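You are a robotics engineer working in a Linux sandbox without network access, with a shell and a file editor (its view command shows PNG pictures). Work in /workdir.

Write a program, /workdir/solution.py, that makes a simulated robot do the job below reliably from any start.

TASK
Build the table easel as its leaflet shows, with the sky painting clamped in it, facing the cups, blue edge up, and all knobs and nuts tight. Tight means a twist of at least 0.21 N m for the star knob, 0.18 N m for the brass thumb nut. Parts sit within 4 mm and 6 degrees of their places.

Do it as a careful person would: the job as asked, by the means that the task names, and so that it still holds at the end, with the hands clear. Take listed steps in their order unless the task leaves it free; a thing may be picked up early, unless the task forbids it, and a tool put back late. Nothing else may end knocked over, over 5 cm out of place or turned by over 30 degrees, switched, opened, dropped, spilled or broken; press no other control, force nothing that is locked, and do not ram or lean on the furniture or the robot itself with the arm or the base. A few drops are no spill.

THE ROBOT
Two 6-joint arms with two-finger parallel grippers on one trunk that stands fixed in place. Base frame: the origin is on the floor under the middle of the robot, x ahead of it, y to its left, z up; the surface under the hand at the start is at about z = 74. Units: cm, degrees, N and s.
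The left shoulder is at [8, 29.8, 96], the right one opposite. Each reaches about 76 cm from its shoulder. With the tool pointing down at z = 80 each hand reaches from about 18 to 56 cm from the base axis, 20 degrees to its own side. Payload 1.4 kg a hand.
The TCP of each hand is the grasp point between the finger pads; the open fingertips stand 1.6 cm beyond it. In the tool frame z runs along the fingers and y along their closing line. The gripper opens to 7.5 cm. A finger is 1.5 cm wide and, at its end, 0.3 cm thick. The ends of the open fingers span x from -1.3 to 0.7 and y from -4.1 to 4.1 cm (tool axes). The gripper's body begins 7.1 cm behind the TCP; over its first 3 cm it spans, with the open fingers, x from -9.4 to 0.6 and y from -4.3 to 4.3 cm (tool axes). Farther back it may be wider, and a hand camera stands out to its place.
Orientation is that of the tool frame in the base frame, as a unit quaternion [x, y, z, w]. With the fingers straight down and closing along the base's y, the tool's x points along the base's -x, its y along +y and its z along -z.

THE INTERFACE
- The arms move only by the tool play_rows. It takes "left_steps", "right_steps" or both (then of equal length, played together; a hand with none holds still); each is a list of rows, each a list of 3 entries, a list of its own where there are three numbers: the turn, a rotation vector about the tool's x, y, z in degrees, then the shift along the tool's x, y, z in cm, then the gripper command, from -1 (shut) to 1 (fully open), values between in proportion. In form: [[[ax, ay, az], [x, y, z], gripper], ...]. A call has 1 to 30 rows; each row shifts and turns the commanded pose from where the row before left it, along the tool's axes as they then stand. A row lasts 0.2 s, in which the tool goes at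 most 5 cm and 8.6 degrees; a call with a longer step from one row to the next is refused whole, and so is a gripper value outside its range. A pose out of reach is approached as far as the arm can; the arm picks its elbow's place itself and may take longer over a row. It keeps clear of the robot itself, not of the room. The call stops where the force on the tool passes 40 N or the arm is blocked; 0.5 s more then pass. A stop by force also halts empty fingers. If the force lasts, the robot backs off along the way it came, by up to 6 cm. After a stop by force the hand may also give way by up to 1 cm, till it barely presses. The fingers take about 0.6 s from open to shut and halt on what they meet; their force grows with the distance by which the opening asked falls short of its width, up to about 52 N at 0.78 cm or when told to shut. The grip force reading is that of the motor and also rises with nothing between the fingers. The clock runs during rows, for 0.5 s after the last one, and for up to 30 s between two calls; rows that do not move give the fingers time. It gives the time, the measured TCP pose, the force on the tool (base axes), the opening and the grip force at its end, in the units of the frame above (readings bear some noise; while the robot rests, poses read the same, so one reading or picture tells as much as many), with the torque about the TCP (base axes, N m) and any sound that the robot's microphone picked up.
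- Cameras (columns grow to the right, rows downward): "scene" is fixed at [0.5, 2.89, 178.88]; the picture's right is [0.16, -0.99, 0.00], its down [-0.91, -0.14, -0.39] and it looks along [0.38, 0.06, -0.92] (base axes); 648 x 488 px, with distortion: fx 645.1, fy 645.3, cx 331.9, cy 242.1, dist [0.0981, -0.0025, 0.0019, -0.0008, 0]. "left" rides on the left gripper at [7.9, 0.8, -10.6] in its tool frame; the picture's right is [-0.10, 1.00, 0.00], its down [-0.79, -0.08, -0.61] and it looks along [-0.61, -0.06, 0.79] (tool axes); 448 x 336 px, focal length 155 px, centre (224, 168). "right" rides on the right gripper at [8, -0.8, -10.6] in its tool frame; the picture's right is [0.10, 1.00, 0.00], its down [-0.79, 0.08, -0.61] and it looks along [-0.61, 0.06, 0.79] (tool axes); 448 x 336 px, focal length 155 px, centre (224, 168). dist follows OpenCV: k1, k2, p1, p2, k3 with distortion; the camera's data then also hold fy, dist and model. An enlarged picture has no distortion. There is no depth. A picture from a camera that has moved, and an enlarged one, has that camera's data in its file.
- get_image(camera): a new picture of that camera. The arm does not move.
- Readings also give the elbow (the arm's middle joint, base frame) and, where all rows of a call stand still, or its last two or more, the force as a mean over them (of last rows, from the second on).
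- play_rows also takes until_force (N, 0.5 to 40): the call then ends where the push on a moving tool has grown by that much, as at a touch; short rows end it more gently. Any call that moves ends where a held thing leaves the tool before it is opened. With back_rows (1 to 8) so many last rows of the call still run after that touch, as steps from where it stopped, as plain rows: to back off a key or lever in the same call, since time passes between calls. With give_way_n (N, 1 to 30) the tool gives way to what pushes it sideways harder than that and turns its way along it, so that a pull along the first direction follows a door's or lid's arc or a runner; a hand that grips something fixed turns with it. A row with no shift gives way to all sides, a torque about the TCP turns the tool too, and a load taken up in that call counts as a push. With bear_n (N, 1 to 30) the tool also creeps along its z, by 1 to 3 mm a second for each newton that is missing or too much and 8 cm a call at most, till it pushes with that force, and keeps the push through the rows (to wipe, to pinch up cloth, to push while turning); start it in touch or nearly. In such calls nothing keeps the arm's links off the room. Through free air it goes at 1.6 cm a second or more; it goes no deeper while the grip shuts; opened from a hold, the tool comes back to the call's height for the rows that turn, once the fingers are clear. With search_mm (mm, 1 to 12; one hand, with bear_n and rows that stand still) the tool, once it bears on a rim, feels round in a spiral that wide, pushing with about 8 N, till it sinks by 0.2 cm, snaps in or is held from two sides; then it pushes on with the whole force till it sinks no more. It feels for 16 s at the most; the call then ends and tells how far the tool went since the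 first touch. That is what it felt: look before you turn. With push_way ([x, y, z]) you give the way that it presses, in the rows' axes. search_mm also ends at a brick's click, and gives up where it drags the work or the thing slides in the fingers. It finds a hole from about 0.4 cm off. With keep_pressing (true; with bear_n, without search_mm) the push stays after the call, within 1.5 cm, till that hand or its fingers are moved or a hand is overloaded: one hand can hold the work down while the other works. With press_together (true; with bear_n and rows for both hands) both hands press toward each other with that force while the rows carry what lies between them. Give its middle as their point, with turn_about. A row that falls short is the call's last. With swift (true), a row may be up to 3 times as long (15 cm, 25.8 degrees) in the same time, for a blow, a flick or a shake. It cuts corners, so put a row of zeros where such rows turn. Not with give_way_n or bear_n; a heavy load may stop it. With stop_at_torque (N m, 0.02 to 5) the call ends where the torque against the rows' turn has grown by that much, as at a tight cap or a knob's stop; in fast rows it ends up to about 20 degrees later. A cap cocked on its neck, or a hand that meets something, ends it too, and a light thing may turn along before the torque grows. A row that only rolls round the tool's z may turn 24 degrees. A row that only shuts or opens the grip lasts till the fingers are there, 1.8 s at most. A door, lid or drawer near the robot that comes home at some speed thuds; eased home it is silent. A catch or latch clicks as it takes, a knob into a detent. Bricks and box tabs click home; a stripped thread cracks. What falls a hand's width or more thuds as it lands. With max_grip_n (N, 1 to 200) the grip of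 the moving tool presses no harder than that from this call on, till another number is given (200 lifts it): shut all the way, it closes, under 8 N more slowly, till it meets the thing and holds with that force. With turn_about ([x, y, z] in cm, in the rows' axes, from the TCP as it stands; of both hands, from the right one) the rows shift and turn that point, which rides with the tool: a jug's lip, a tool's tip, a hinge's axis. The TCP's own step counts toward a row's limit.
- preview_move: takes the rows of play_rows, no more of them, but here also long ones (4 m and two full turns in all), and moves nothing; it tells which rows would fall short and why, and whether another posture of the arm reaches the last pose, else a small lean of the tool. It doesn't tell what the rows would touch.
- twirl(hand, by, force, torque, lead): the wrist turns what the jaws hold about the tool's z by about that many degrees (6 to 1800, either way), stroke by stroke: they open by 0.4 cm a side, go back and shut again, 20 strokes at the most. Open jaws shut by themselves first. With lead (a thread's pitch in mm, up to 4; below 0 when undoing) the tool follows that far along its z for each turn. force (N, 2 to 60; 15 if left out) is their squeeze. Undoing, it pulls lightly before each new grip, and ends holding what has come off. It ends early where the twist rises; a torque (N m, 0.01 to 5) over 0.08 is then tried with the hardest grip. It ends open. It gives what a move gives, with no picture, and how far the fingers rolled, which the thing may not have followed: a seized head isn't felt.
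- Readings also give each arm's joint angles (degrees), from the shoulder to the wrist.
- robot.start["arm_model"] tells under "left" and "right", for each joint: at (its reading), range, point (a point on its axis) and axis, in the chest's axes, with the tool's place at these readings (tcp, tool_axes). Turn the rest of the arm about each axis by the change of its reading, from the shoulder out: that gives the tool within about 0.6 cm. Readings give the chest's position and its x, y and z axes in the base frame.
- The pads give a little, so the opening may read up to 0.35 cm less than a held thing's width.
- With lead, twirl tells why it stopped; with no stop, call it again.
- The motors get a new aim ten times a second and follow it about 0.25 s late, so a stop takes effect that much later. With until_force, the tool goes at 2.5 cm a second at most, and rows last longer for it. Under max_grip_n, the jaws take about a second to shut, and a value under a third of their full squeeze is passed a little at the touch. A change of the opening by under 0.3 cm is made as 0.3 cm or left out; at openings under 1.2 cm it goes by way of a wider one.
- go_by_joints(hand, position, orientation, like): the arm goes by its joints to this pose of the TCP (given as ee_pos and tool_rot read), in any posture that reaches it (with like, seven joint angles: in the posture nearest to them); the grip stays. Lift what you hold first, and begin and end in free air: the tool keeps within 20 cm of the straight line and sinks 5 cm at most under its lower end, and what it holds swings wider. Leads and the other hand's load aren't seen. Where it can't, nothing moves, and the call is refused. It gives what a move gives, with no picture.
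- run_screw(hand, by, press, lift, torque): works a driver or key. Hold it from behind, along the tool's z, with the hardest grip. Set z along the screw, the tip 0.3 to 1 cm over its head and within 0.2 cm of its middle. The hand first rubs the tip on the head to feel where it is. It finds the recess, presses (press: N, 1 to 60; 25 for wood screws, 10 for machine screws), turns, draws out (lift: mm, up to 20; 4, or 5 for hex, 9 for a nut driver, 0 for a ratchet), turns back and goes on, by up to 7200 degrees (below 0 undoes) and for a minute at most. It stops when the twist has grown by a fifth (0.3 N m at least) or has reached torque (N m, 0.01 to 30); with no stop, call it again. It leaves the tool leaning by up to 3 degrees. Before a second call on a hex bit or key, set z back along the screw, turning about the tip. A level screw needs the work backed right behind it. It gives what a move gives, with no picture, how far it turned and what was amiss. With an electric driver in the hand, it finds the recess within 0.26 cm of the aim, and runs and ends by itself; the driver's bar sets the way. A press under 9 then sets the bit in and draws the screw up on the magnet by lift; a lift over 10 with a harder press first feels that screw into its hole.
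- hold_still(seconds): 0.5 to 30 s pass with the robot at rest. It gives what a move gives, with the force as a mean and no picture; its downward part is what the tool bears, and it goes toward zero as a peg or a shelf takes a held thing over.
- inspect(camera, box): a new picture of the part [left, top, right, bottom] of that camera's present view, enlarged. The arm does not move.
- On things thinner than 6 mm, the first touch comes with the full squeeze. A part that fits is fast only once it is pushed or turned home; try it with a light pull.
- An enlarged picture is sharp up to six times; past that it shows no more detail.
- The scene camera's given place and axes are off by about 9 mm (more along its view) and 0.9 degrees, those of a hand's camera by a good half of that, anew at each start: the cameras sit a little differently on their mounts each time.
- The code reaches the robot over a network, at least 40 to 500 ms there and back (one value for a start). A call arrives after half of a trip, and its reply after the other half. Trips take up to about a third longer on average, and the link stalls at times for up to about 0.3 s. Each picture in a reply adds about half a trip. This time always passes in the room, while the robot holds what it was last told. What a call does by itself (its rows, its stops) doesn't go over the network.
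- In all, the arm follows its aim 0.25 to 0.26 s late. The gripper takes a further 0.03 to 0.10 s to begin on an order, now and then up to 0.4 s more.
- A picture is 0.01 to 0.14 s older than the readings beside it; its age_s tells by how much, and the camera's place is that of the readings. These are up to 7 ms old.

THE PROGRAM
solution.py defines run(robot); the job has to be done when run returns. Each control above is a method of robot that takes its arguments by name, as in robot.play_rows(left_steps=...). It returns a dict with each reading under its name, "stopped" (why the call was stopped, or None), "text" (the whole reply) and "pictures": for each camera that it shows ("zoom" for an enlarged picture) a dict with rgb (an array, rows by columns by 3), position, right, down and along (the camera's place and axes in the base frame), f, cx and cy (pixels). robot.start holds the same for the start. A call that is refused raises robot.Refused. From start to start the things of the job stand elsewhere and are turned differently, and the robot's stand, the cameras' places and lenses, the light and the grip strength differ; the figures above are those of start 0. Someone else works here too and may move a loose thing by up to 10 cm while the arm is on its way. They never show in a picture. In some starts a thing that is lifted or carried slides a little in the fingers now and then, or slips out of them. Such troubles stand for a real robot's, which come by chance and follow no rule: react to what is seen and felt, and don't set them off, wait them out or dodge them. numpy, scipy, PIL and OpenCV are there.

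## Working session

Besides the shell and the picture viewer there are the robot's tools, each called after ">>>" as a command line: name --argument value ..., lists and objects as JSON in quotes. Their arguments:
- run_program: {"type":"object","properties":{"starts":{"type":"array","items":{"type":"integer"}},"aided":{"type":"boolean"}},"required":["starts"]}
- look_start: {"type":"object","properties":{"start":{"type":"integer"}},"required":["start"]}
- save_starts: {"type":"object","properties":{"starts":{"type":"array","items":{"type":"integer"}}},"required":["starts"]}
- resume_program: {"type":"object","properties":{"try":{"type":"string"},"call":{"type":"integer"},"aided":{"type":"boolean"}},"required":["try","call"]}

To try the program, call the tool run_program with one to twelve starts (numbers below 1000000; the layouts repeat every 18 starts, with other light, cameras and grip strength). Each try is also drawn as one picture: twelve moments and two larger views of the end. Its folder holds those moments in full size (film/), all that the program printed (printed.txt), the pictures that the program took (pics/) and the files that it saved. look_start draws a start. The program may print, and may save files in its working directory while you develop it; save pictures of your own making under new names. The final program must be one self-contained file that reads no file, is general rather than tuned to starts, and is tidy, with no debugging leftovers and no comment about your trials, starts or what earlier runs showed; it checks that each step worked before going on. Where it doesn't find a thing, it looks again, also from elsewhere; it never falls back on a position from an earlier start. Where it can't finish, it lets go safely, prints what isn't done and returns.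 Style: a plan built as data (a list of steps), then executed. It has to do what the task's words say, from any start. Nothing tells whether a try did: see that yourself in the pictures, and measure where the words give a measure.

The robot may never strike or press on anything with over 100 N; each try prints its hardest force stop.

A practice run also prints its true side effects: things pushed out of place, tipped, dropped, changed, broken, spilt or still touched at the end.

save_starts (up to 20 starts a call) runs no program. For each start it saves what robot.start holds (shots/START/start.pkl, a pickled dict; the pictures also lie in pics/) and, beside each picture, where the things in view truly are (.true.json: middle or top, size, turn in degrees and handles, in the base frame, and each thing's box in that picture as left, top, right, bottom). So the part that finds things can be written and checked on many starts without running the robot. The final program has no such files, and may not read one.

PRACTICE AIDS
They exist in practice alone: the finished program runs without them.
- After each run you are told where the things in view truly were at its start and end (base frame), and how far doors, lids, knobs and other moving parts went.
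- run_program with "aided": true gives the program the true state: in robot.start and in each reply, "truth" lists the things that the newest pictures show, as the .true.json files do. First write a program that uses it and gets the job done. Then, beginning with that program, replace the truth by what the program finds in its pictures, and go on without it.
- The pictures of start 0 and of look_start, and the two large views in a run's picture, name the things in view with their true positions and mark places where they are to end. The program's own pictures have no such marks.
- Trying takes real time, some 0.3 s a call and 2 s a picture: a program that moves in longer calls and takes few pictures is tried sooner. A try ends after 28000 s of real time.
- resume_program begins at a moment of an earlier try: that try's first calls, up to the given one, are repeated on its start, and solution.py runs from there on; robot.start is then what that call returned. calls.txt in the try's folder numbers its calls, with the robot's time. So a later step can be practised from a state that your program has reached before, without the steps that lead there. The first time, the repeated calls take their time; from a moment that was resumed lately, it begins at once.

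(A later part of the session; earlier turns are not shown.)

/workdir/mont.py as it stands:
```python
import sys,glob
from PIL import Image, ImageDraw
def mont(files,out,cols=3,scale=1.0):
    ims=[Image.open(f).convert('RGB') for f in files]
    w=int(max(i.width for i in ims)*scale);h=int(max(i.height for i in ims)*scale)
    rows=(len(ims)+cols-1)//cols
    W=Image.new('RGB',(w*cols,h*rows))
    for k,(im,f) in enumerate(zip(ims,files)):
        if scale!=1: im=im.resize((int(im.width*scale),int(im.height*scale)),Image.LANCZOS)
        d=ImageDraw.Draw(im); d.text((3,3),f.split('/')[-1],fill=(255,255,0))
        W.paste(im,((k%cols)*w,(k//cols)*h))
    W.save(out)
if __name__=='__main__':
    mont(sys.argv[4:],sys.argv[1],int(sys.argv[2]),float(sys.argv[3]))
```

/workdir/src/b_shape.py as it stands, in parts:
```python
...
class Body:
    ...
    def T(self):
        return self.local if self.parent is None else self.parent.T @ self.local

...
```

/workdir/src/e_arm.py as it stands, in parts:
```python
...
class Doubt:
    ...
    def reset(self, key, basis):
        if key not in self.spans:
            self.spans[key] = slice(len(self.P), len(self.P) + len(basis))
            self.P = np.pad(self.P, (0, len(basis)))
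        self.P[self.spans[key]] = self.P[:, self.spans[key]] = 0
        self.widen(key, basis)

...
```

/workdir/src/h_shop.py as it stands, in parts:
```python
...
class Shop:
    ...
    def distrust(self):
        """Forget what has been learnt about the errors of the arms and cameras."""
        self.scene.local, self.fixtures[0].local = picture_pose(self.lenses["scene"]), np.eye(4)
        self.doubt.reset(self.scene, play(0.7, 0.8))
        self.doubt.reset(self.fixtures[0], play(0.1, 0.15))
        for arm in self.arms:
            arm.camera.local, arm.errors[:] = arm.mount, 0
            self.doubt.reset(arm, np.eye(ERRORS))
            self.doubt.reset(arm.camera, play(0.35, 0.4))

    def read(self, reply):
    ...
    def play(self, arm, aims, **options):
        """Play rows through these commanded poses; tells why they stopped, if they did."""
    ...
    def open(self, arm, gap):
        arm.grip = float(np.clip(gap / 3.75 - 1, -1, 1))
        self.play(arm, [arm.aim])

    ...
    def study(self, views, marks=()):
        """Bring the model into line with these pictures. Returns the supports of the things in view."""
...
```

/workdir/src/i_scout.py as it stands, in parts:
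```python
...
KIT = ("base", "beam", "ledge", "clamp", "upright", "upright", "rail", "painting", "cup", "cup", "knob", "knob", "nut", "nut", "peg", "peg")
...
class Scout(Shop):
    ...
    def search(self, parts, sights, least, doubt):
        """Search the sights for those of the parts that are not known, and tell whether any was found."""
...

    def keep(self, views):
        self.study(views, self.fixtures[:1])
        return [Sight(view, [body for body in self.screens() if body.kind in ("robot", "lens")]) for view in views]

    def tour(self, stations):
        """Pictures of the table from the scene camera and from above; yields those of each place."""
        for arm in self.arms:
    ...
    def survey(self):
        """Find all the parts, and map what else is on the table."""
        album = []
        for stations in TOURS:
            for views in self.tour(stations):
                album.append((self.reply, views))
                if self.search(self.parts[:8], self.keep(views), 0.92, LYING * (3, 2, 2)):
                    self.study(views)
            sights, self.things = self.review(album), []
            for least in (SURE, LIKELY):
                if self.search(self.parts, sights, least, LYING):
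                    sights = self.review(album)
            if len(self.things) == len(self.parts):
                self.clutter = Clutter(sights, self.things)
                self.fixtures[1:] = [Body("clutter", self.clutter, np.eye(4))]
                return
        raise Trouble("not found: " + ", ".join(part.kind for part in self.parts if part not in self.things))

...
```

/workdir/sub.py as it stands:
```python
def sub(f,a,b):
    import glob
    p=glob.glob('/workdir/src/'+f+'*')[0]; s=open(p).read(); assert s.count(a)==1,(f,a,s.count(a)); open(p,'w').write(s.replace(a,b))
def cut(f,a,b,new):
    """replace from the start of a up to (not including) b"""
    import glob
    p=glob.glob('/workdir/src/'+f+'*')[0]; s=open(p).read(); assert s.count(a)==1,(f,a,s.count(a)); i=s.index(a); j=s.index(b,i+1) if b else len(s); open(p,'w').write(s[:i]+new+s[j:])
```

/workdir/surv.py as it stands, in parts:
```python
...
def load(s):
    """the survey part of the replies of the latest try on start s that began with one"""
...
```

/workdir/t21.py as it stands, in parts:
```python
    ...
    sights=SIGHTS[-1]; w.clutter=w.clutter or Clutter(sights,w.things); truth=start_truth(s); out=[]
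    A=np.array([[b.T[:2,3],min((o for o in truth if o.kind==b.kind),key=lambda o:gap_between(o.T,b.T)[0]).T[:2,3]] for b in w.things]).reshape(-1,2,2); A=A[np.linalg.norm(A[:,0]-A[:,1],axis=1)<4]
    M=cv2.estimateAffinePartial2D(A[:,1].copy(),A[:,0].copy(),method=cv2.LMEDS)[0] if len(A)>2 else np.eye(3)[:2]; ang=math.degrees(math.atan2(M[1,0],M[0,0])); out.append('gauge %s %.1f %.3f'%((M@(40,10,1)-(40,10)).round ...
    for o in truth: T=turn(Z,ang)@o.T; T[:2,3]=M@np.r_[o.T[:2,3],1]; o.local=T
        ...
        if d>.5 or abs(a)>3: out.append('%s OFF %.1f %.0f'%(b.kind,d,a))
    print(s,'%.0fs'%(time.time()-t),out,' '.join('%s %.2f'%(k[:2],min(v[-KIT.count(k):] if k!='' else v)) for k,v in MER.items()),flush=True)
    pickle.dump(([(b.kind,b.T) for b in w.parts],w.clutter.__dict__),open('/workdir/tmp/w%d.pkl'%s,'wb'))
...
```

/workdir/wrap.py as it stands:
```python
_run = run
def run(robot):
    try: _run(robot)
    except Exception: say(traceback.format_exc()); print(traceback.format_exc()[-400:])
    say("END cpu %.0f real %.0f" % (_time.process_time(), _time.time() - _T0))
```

```bash
cd /workdir && python - <<'EOF'
import cv2,numpy as np
a=cv2.imread('runs/033_start62/v001.jpg'); print(a.shape)
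import glob,re
L=open('runs/033_start62/log.txt').read().split('\n'); print('\n'.join(l[:200] for l in L[:60] if 'study' in l))
cv2.imwrite('tmp/a.png',np.vstack([a[:,:1944]]))
EOF
```

```text
(488, 3888, 3)
  10 #8   study 1 robot 0.98/576
  10 #8   study 2 base 0.90/1643 beam 0.99/843 ledge 0.98/605 clamp 0.95/911 upright 0.44/695 upright 0.98/1114 rail 0.98/397 painting 0.88/655
  28 #10   study 3 base 0.93/194 clamp 0.92/87 upright 0.00/0 rail 1.00/103 painting 0.87/70 robot 0.45/138
  40 #13   study 4 base 0.41/51 clamp 0.20/81 rail 0.38/16 painting 0.43/82 robot 1.00/136
  44 #15   study 5 base 0.74/237 clamp 0.45/138 upright 0.80/61 upright 0.90/81 painting 0.65/94
  48 #17   study 6 base 0.74/205 beam 0.55/92 clamp 0.58/109 upright 0.00/0 rail 0.78/111 painting 0.53/19 robot 0.19/174
  52 #19   study 7 base 0.52/207 beam 0.38/188 ledge 0.37/94 clamp 0.38/163 upright 0.64/75 upright 0.14/72 painting 0.52/193 robot 0.00/55
  59 #20   study 8 base 0.90/1643 beam 0.99/843 ledge 0.97/605 clamp 0.95/909 upright 0.98/715 upright 0.97/1116 rail 0.98/396 painting 0.88/656 robot 0.99/568
  59 #20   study 9 base 0.92/194 clamp 0.92/89 rail 1.00/103 painting 0.89/71 robot 0.45/140
  59 #20   study 10 base 0.45/49 clamp 0.19/81 rail 0.23/13 painting 0.44/80 robot 1.00/136
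  59 #20   study 11 base 0.73/237 clamp 0.48/137 upright 0.85/52 upright 0.88/77 painting 0.61/92
  59 #20   study 12 base 0.57/206 beam 0.28/95 clamp 0.40/106 rail 0.65/89 painting 0.79/14 robot 0.49/173
  59 #20   study 13 base 0.30/206 beam 0.41/188 ledge 0.44/102 clamp 0.55/166 upright 0.47/79 upright 0.51/67 rail 0.44/18 painting 0.49/194 robot 0.00/54
  59 #20   study 14 base 0.90/1643 beam 0.98/845 ledge 0.98/605 clamp 0.95/909 upright 0.98/1114 upright 0.98/715 rail 0.98/396 painting 0.88/656 cup 0.83/163 knob 0.92/128 knob 0.79/192 peg 0.68/110 
  59 #20   study 15 base 0.93/194 clamp 0.92/89 rail 0.99/103 painting 0.87/70 cup 0.89/36 knob 0.79/14 knob 0.85/34 peg 0.80/41 robot 0.45/139
  59 #20   study 16 base 0.49/45 clamp 0.22/82 rail 0.06/16 painting 0.35/80 cup 0.00/40 knob 0.16/19 robot 1.00/135
  59 #20   study 17 base 0.96/234 clamp 0.95/133 upright 0.92/79 upright 0.86/58 painting 0.83/95 knob 0.90/40 peg 0.83/18 peg 0.86/21
  59 #20   study 18 base 0.24/272 beam 0.08/124 clamp 0.27/102 upright 0.05/20 rail 0.37/102 painting 0.56/18 knob 0.18/22 knob 0.15/27 peg 0.16/19 robot 0.18/181
  59 #20   study 19 base 0.91/199 beam 0.98/179 ledge 0.72/104 clamp 1.00/166 upright 0.80/76 upright 0.94/77 painting 0.96/196 knob 0.80/20 knob 0.77/43 peg 0.71/14 robot 0.43/116
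  59 #20   study 20 base 0.90/1642 beam 0.98/845 ledge 0.98/605 clamp 0.95/911 upright 0.98/1114 upright 0.98/715 rail 0.98/396 painting 0.88/656 cup 0.83/162 knob 0.91/128 knob 0.80/192 peg 0.67/110 
  59 #20   study 21 base 0.93/194 clamp 0.92/89 rail 0.99/103 painting 0.87/71 cup 0.89/36 knob 0.79/14 knob 0.88/34 peg 0.82/40 cup 1.00/36 nut 0.69/13 nut 0.92/26 robot 0.45/139
  59 #20   study 22 base 0.31/54 clamp 0.23/78 rail 0.33/15 painting 0.48/81 cup 0.10/41 knob 0.11/18 cup 0.15/34 robot 0.71/137
  59 #20   study 23 base 0.75/236 clamp 0.48/137 upright 0.94/77 upright 0.87/53 painting 0.65/95 knob 0.26/42 peg 0.72/18 peg 0.76/21 cup 0.30/60 nut 0.78/18 nut 0.69/16
  59 #20   study 24 base 0.29/264 beam 0.11/121 clamp 0.30/103 upright 0.06/17 rail 0.50/84 painting 0.58/19 knob 0.09/22 knob 0.00/28 peg 0.10/21 cup 0.18/22 nut 0.14/21 nut 0.12/25 robot 0.16/181
```

View /workdir/tmp/a.png

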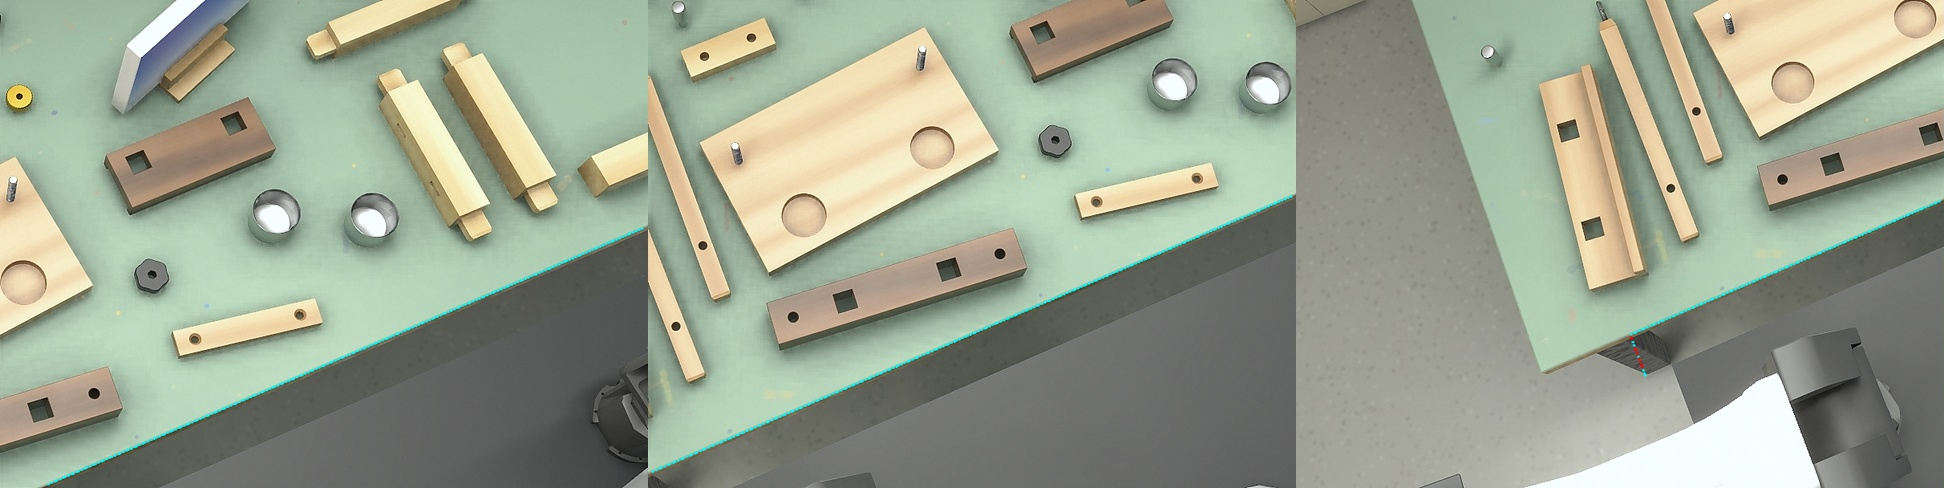

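```bash
cd /workdir && python - <<'EOF'
exec(open('sub.py').read())
sub('i_scout',"""    def keep(self, views):
        self.study(views, self.fixtures[:1])
""","""    def keep(self, views, marks=()):
        self.study(views, marks)
""")
sub('i_scout',"""            self.study(views, self.fixtures[:1])
        for reply, views in album:
            self.read(reply)
            sights += self.keep(views)
""","""            self.study(views)
        for reply, views in album:
            self.read(reply)
            sights += self.keep(views, self.fixtures[:1])
""")
sub('h_shop',"self.doubt.reset(self.fixtures[0], play(0.1, 0.15))","self.doubt.reset(self.fixtures[0], play((0, 0, 0.3), (0.4, 0.2, 0.1)))")
s=open('t21.py').read()
s=s.replace("A=A[np.linalg.norm(A[:,0]-A[:,1],axis=1)<4]","A=A[np.linalg.norm(A[:,0]-A[:,1],axis=1)<6]").replace("out.append('gauge %s %.1f %.3f'%((M@(40,10,1)-(40,10)).round(1),ang,np.hypot(*M[0,:2])))","out.append('gauge %s %.1f %.3f stand %.1f'%((M@(40,10,1)-(40,10)).round(1),ang,np.hypot(*M[0,:2]),w.fixtures[0].T[0,3]))")
s=s.replace("min(v[-KIT.count(k):] if k!='' else v)","v[-1]")
open('t21.py','w').write(s)
EOF
cat > all21.sh <<'EOF'
export OMP_NUM_THREADS=1; cd /workdir; echo $@ | tr ' ' '\n' | xargs -P 2 -I{} sh -c 'Q=1 python t21.py {} > tmp/s{}.txt 2>&1'; for s in $@; do cat tmp/s$s.txt | cut -c1-240; done
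EOF
sed -i 's/^VERB=.*/VERB="Q" not in __import__("os").environ/' t21.py; timeout 578 ./all21.sh 62 66 63 56 $(seq 36 53)
```

```text
timeout: failed to run command ‘./all21.sh’: Permission denied
```

```bash
cd /workdir && chmod +x all21.sh && ./all21.sh 62 66 63 56 $(seq 36 53)
```

```text
62 46s ['gauge [-0.6 -0.2] -0.1 1.002 stand -0.6'] ba 0.97 be 0.93 le 1.11 cl 1.11 up 1.18 ra 0.89 pa 0.85 cu 0.81 kn 0.83 nu 0.82 pe 0.74
66 41s ['gauge [-0.1  0. ] -0.0 1.002 stand -0.1'] ba 1.18 be 1.10 le 1.11 cl 1.14 up 0.98 ra 1.15 pa 1.09 cu 0.86 kn 0.86 nu 0.73 pe 0.85
63 43s ['gauge [ 0.1 -0.2] -0.4 1.002 stand -0.1'] ba 1.16 be 0.95 le 1.09 cl 1.19 up 1.04 ra 1.08 pa 1.14 cu 0.93 kn 0.99 nu 0.74 pe 0.70
56 42s ['gauge [ 0.1 -0.1] 0.1 1.003 stand 0.1'] ba 1.11 be 1.08 le 1.15 cl 1.17 up 1.15 ra 1.11 pa 1.15 cu 0.92 kn 0.93 nu 0.78 pe 0.80
36 50s ['gauge [ 0.1 -0.7] -1.1 1.002 stand -0.1'] ba 1.20 be 1.07 le 1.07 cl 1.11 up 1.15 ra 1.01 pa 1.15 cu 0.82 kn 0.89 nu 0.86 pe 0.95
37 62s ['gauge [-0.7  0.6] 0.6 1.001 stand -0.6'] ba 0.70 be 0.98 le 1.01 cl 0.94 up 0.92 ra 0.95 pa 1.03 cu 0.90 kn 0.88 nu 0.79 pe 0.72
38 53s ['gauge [ 0.5 -0.2] -0.2 1.004 stand 0.4'] ba 1.08 be 1.04 le 1.07 cl 1.15 up 1.13 ra 1.20 pa 1.14 cu 0.94 kn 0.77 nu 0.81 pe 0.84
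39 43s ['gauge [0.1 0.1] 0.5 1.002 stand 0.1'] ba 1.03 be 1.14 le 1.10 cl 1.15 up 1.14 ra 1.21 pa 1.12 cu 0.92 kn 0.84 nu 0.81 pe 0.86
40 55s ['gauge [-0.3  0.3] 0.5 1.000 stand -0.2'] ba 1.17 be 1.18 le 1.04 cl 1.11 up 1.10 ra 1.16 pa 1.09 cu 0.93 kn 0.80 nu 0.84 pe 0.87
41 54s ['gauge [-0.7 -0.2] -0.5 1.001 stand -0.7'] ba 1.09 be 1.09 le 1.12 cl 1.15 up 1.18 ra 1.02 pa 1.06 cu 0.86 kn 0.87 nu 0.66 pe 0.81
42 44s ['gauge [ 0.4 -0. ] -0.0 1.001 stand 0.4'] ba 1.07 be 1.05 le 1.06 cl 1.04 up 1.14 ra 1.03 pa 1.14 cu 0.80 kn 0.92 nu 0.86 pe 0.80
43 69s ['gauge [ 0.9 -0.1] -0.2 1.004 stand 0.9'] ba 1.03 be 0.70 le 1.02 cl 0.91 up 1.14 ra 0.82 pa 0.92 cu 0.77 kn 0.82 nu 0.75 pe 0.74
44 57s ['gauge [-1.5 -0.3] -0.4 1.001 stand 0.4'] ba 1.02 be 1.01 le 1.08 cl 0.98 up 1.19 ra 0.92 pa 0.93 cu 0.86 kn 0.93 nu 0.79 pe 0.87
45 49s ['gauge [0. 0.] -0.0 1.001 stand 0.0'] ba 1.20 be 1.09 le 1.13 cl 1.18 up 1.07 ra 1.08 pa 1.13 cu 0.96 kn 1.00 nu 0.77 pe 0.83
46 47s ['gauge [-0.2 -0.2] -0.4 1.002 stand -0.1'] ba 1.02 be 1.15 le 1.16 cl 1.13 up 1.07 ra 1.03 pa 1.06 cu 1.04 kn 1.06 nu 0.83 pe 0.91
47 55s ['gauge [-1.   0.7] 0.6 1.000 stand 0.1'] ba 0.98 be 1.03 le 1.07 cl 1.03 up 1.17 ra 1.04 pa 1.06 cu 1.00 kn 0.82 nu 0.86 pe 0.82
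48 46s ['gauge [-0.2 -0.2] -0.2 1.002 stand -0.2'] ba 1.14 be 1.17 le 0.99 cl 1.14 up 1.15 ra 1.18 pa 1.15 cu 0.89 kn 0.98 nu 1.00 pe 1.02
49 37s ['gauge [ 0.  -0.2] -0.1 1.001 stand 0.0'] ba 1.07 be 1.17 le 1.08 cl 1.18 up 1.20 ra 1.21 pa 1.12 cu 0.92 kn 0.98 nu 0.86 pe 0.80
50 52s ['gauge [-0.3  0.1] 0.2 1.002 stand 0.2'] ba 1.10 be 1.06 le 1.09 cl 1.01 up 1.13 ra 1.10 pa 1.14 cu 0.85 kn 0.88 nu 0.98 pe 1.03
51 38s ['gauge [-0.3  0.3] 0.5 1.001 stand -0.2'] ba 1.16 be 1.15 le 1.01 cl 1.16 up 1.16 ra 1.15 pa 1.07 cu 0.92 kn 0.95 nu 0.93 pe 0.87
52 39s ['gauge [0.2 0.5] 0.6 1.001 stand 0.2'] ba 1.18 be 1.12 le 1.09 cl 1.14 up 1.17 ra 1.14 pa 1.15 cu 0.95 kn 0.95 nu 0.85 pe 0.86
53 48s ['gauge [-0.1  0. ] 0.0 1.001 stand -0.1'] ba 1.14 be 1.11 le 1.10 cl 1.19 up 1.20 ra 1.17 pa 1.06 cu 0.98 kn 0.92 nu 0.82 pe 0.76
```

```bash
cd /workdir && python mont.py tmp/a.png 1 1.0 runs/033_start62/v096.jpg runs/033_start62/v097.jpg
```

```text
(no output)
```

View /workdir/tmp/a.png

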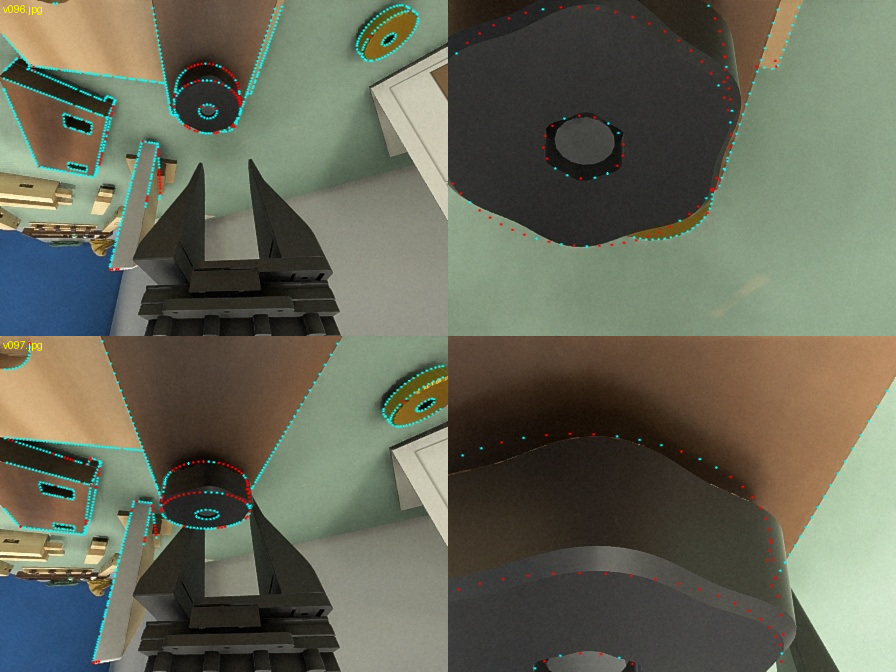

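```bash
cd /workdir && grep -l "seated.*upright\|upright.*seated" runs/02*/log.txt; for f in $(grep -l "choose upright\|upright" runs/02[0-6]*/log.txt); do echo $f $(grep -c "entry" $f); done; grep -hE "entry|felt|down|seen|seated|until_force|bear_n" runs/026_start12/log.txt | head -40 | cut -c1-210
```

```text
runs/024_start12/log.txt
runs/025_start12/log.txt
runs/020_start12/log.txt 3
runs/021_start12/log.txt 1
runs/022_start12/log.txt 0
runs/023_start12/log.txt 0
runs/024_start12/log.txt 2
runs/025_start12/log.txt 3
runs/026_start12/log.txt 3
 965 #676 entry (0, 0) 1.2999999999999998 1.5494887625477363 [ 0.15 -0.07  1.59] [-0.3 -0.6 -0. ]
 965 #678 seen 2.5416780110192474 [0.17 0.09 2.58] [-3.1 -1.   0. ]
 980 #697 entry (0, 0) 1.2999999999999998 1.4771290107023736 [ 0.18 -0.02  1.52] [-0.  -0.4 -0.3]
 980 #699 seen 2.5643661083919707 [0.11 0.23 2.6 ] [-2.7 -0.5 -0.3]
 987 #705 entry (6.123233995736766e-18, 0.1) 1.2999999999999998 1.347420728016127 [ 0.09 -0.11  1.39] [ 0.1 -0.5 -0.5]
 987 #707 seen 2.5523674357242996 [0.02 0.11 2.59] [-3.7 -0.6 -0.4]
```

```bash
cd /workdir && cat > tr.py <<'EOF'
"""tr.py run first last kind... : readings and truth by call"""
import pickle,sys,glob
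d=sorted(glob.glob('/workdir/runs/%s*'%sys.argv[1]))[-1]; f=open(d+'/replies.pkl','rb'); n=-1; a0,a1=map(int,sys.argv[2:4])
import re
m=re.search(r'#(\d+)',open(d+'/log.txt').read()); n+=int(m[1])
while n<a1:
    try: a,k,r=pickle.load(f)
    except EOFError: break
    n+=1
    if n>=a0 and a=='play_rows':
        h='left' if 'left_steps' in k else 'right'
        print(n,h[0],len(k[h+'_steps']),r[h+'_ee_pos'],'F',r[h+'_wrist_force'],'M',r[h+'_torque'],(r['stopped'] or '')[:18],*[(t['centre'],t['yaw'],t['tilt'],t['foot_top_z'][0]) for t in r.get('truth',[]) if any(x in t['name'] for x in sys.argv[4:]) and t['centre'][2]>77])
EOF
python tr.py 033_start56 400 441 upright beam
```

```text
401 l 10 [44.15, 20.34, 89.21] F [1.1, -0.6, -1.5] M [0.01, 0.03, 0.03]  ([41.1, 24.2, 77.8], -50.0, 0, 76.0) ([44.3, 20.6, 92.9], -52.0, 2, 79.7)
402 l 10 [44.35, 19.91, 89.22] F [0.6, -1.8, -0.9] M [0.04, 0.02, 0.02]  ([41.1, 24.2, 77.8], -50.0, 0, 76.0) ([44.4, 20.3, 92.9], -51.0, 1, 79.8)
403 l 10 [44.28, 20.0, 89.13] F [-0.7, 1.6, -1.0] M [-0.02, 0.02, -0.01]  ([41.1, 24.2, 77.8], -50.0, 0, 76.0) ([44.3, 20.3, 92.8], -52.0, 1, 79.7)
406 l 12 [44.56, 20.36, 88.69] F [-2.8, -2.2, 5.1] M [-0.11, 0.23, 0.15]  ([41.1, 24.2, 77.8], -50.0, 0, 76.0) ([44.6, 20.6, 92.5], -51.0, 2, 79.4)
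407 l 3 [44.44, 20.23, 86.94] F [-1.2, 0.7, 1.2] M [0.04, -0.05, 0.08] stopped in row 3 ( ([41.1, 24.2, 77.8], -50.0, 0, 76.0) ([44.4, 20.5, 90.7], -51.0, 1, 77.6)
410 l 12 [44.51, 20.36, 86.98] F [-1.4, -3.1, 1.8] M [0.05, -0.02, 0.01] stopped in row 4 ( ([41.1, 24.2, 77.8], -50.0, 0, 76.0) ([44.5, 20.6, 90.7], -50.0, 2, 77.6)
413 l 11 [44.5, 20.43, 86.99] F [-3.3, 0.5, -1.3] M [0.17, -0.26, 0.06] stopped in row 4 ( ([41.1, 24.2, 77.8], -50.0, 0, 76.0) ([44.5, 20.7, 90.7], -50.0, 2, 77.6)
416 l 11 [44.65, 20.44, 86.99] F [-1.5, 1.3, -1.1] M [0.11, -0.21, 0.03] stopped in row 4 ( ([41.1, 24.2, 77.8], -50.0, 1, 76.0) ([44.7, 20.7, 90.7], -50.0, 2, 77.6)
419 l 11 [44.57, 20.44, 86.94] F [-2.4, 0.4, 0.2] M [0.04, -0.1, 0.07] stopped in row 4 ( ([41.1, 24.2, 77.8], -50.0, 1, 76.0) ([44.6, 20.7, 90.7], -51.0, 2, 77.6)
422 l 11 [44.64, 20.42, 86.97] F [-2.7, 1.6, -1.9] M [0.18, -0.22, 0.05] stopped in row 3 ( ([41.1, 24.2, 77.8], -50.0, 1, 76.0) ([44.7, 20.7, 90.7], -50.0, 2, 77.6)
425 l 11 [44.66, 20.43, 86.96] F [-2.1, -2.2, 1.1] M [0.05, -0.05, 0.02] stopped in row 4 ( ([41.1, 24.2, 77.8], -50.0, 1, 76.0) ([44.7, 20.7, 90.7], -50.0, 2, 77.6)
428 l 11 [44.68, 20.49, 86.95] F [-3.6, -0.4, 1.5] M [0.03, -0.12, -0.03] stopped in row 4 ( ([41.1, 24.2, 77.8], -50.0, 1, 76.0) ([44.7, 20.7, 90.7], -50.0, 2, 77.6)
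431 l 11 [44.86, 20.64, 86.96] F [-2.4, 2.6, -0.4] M [0.2, -0.29, -0.01] stopped in row 4 ( ([41.2, 24.3, 77.9], -50.0, 2, 76.0) ([45.0, 20.9, 90.7], -50.0, 4, 77.6)
434 l 11 [44.84, 20.56, 86.94] F [-2.1, -0.8, -0.9] M [0.05, -0.14, 0.06] stopped in row 4 ( ([41.2, 24.3, 77.9], -50.0, 2, 76.0) ([44.9, 20.8, 90.7], -50.0, 3, 77.5)
437 l 11 [44.76, 20.64, 86.91] F [-2.4, 1.2, -0.2] M [0.14, -0.24, 0.09] stopped in row 4 ( ([41.2, 24.3, 77.9], -50.0, 2, 76.0) ([44.8, 21.0, 90.7], -50.0, 3, 77.5)
440 l 8 [44.45, 20.24, 89.07] F [0.5, 0.4, -9.9] M [-0.11, -0.37, 0.04]  ([40.7, 23.7, 79.6], -52.0, 5, 77.0) ([44.6, 20.6, 92.6], -52.0, 5, 79.4)
441 l 1 [44.7, 20.26, 90.16] F [0.7, 0.5, -10.1] M [-0.22, -0.36, 0.03]  ([41.1, 23.8, 80.6], -52.0, 4, 78.1) ([44.8, 20.7, 93.7], -52.0, 5, 80.5)
```

```bash
cd /workdir && grep -nE "entry|felt|down|seen|seated|until_force|bear_n|STEP" runs/024_start12/log.txt | head -20 | cut -c1-230;  grep -nE "entry|felt|down|seen|seated|until_force|bear_n|STEP" runs/025_start12/log.txt | head -14 | cut -c1-230
```

```text
160: 823 #558 entry 2.3 2.608486672913969 [-0.18  0.24  2.61] [0.6 0.2 0.5]
161: 825 #559   play l 8 {'until_force': 12} [47.49 12.22 88.05] F [-2.0, -1.5, 0.8] M [0.01, 0.0, 0.02] gap 1.73 stopped in row 5 (left hand): the force on the tool changed by as much as was asked; the commanded pose now lies on 
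164: 825 #561 seen 2.723987426606385 [-0.11  0.65  2.72] [3.5 0.4 0.4]
168: 829 #565 seated upright [-0.03  0.    2.71] [-0.6 -0.  -0.3] [([42.0, 14.0, 77.5], -50.0, 0), ([41.8, 34.0, 74.9], -88.0, 90), ([48.0, 12.7, 89.1], -50.0, 0)]
205: 869 #598 entry 2.3 2.590262301244522 [-0.2   0.22  2.59] [0.6 0.3 0. ]
206: 871 #599   play l 8 {'until_force': 12} [41.08 19.92 88.17] F [0.9, -3.6, -0.9] M [0.09, -0.04, 0.05] gap 1.73 stopped in row 5 (left hand): the force on the tool changed by as much as was asked; the commanded pose now lies o
209: 871 #601 seen 2.813695414645508 [-0.18  0.9   2.81] [3.5 0.5 0.8]
213: 875 #605 seated upright [-0.03  0.    2.84] [-0.7 -0.1 -0.1] [([42.0, 14.0, 77.5], -50.0, 0), ([41.6, 20.4, 89.1], -50.0, 0), ([48.0, 12.7, 89.1], -50.0, 0)]
35: 867 #596 entry 2.9000000000000004 3.2919265664984607 [-0.2   0.24  3.29] [ 0.6  0.7 -0.1]
36: 872 #597   play l 3 {'bear_n': 5, 'search_mm': 4, 'push_way': [0.944, -0.014, 0.33]} [40.8  19.65 87.03] F [-0.3, -0.5, 1.6] M [-0.06, 0.08, -0.03] gap 1.73 the left tool went since the first touch: [-0.15, 0.0, -1.09] | stopp
37: 872 #597 felt 2.2812783874416454 [-0.15  0.28  2.28] [ 1.8 -0.  -0.6]
40: 875 #600   play l 8 {'until_force': 12} [40.89 19.77 84.71] F [0.2, 0.4, 0.6] M [0.07, -0.05, -0.01] gap 1.73 
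43: 875 #602 seen 0.042947618492775064 [-0.09  0.43  0.04] [ 2.5 -0.3 -0.3]
47: 879 #606 seated upright [-0.01  0.   -0.16] [-0.7 -0.1 -0.5] [([42.0, 14.0, 77.5], -50.0, 0), ([41.6, 20.3, 89.1], -50.0, 0), ([48.0, 12.7, 89.1], -50.0, 0)]
79: 917 #636 entry 1.7 1.7258497105355388 [-0.04 -0.01  1.71] [-0.2  0.1  0. ]
80: 919 #637   play l 6 {'until_force': 12} [45.98 10.77 81.07] F [-3.9, -2.4, -1.6] M [-0.01, -0.03, 0.07] gap 1.22 
83: 919 #639 seen 0.004265938506206228 [-0.14 -0.03 -0.01] [ 0.1  0.8 -0.2]
87: 923 #643 seated peg [ 0.04 -0.07 -0.07] [ 0.2 -0.  -0. ] [([42.0, 14.0, 77.5], -50.0, 0), ([47.4, 12.2, 81.2], -50.0, 91), ([58.4, 4.7, 76.4], -95.0, 0)]
120: 964 #674 entry 1.7 1.8308723397729951 [ 0.04 -0.04  1.87] [ 0.1 -0.5  0.1]
121: 966 #675   play l 7 {'until_force': 12} [39.41 18.5  81.  ] F [-0.9, -2.0, -1.5] M [-0.01, 0.02, -0.02] gap 1.26 
124: 966 #677 seen -0.18463249967099785 [ 0.33 -0.22 -0.14] [-0.1 -1.5 -0.7]
128: 970 #681 seated peg [ 0.09 -0.06 -0.19] [ 0.8  0.  -0. ] [([42.5, 15.0, 77.5], -55.0, 0), ([47.8, 12.8, 81.2], -55.0, 91), ([40.9, 20.1, 81.1], 129.0, 93)]
```

```bash
cd /workdir; ls; wc -l src/*.py; cat mk.sh; cat sub.py
```

```text
__pycache__
all21.sh
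allfake.sh
bak
dbg.py
dev.py
dimfit.py
dims.py
exp1.py
exp2.py
exp3.py
exp4.py
exp5.py
exp6.py
exp7.py
exp8.py
exp_collect.py
exp_fing.py
exp_plat.py
exp_shape.py
exp_zoom.py
fake.py
lg.sh
mk.sh
mont.py
pics
replay.py
runs
shots
solution.py
src
start0
sub.py
surv.py
t1.py
t10.py
t11.py
t12.py
t13.py
t14.py
t15.py
t16.py
t17.py
t18.py
t19.py
t2.py
t20.py
t21.py
t22.py
t23.py
t24.py
t25.py
t26.py
t3.py
t4.py
t5.py
t6.py
t7.py
t8.py
t9.py
tmp
tr.py
wrap.py
   156 src/a_geom.py
   142 src/b_shape.py
    82 src/c_parts.py
   225 src/d_view.py
   153 src/e_arm.py
    72 src/f_plan.py
   179 src/g_find.py
   227 src/h_shop.py
   105 src/i_scout.py
   133 src/j_grasp.py
   196 src/k_carry.py
   338 src/l_build.py
    51 src/z_run.py
  2059 total
#!/bin/bash
cd /workdir; { cat src/[a-y]_*.py dbg.py src/z_run.py; echo; echo "$1"; cat wrap.py; } > solution.py; python -m py_compile solution.py
def sub(f,a,b):
    import glob
    p=glob.glob('/workdir/src/'+f+'*')[0]; s=open(p).read(); assert s.count(a)==1,(f,a,s.count(a)); open(p,'w').write(s.replace(a,b))
def cut(f,a,b,new):
    """replace from the start of a up to (not including) b"""
    import glob
    p=glob.glob('/workdir/src/'+f+'*')[0]; s=open(p).read(); assert s.count(a)==1,(f,a,s.count(a)); i=s.index(a); j=s.index(b,i+1) if b else len(s); open(p,'w').write(s[:i]+new+s[j:])
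```

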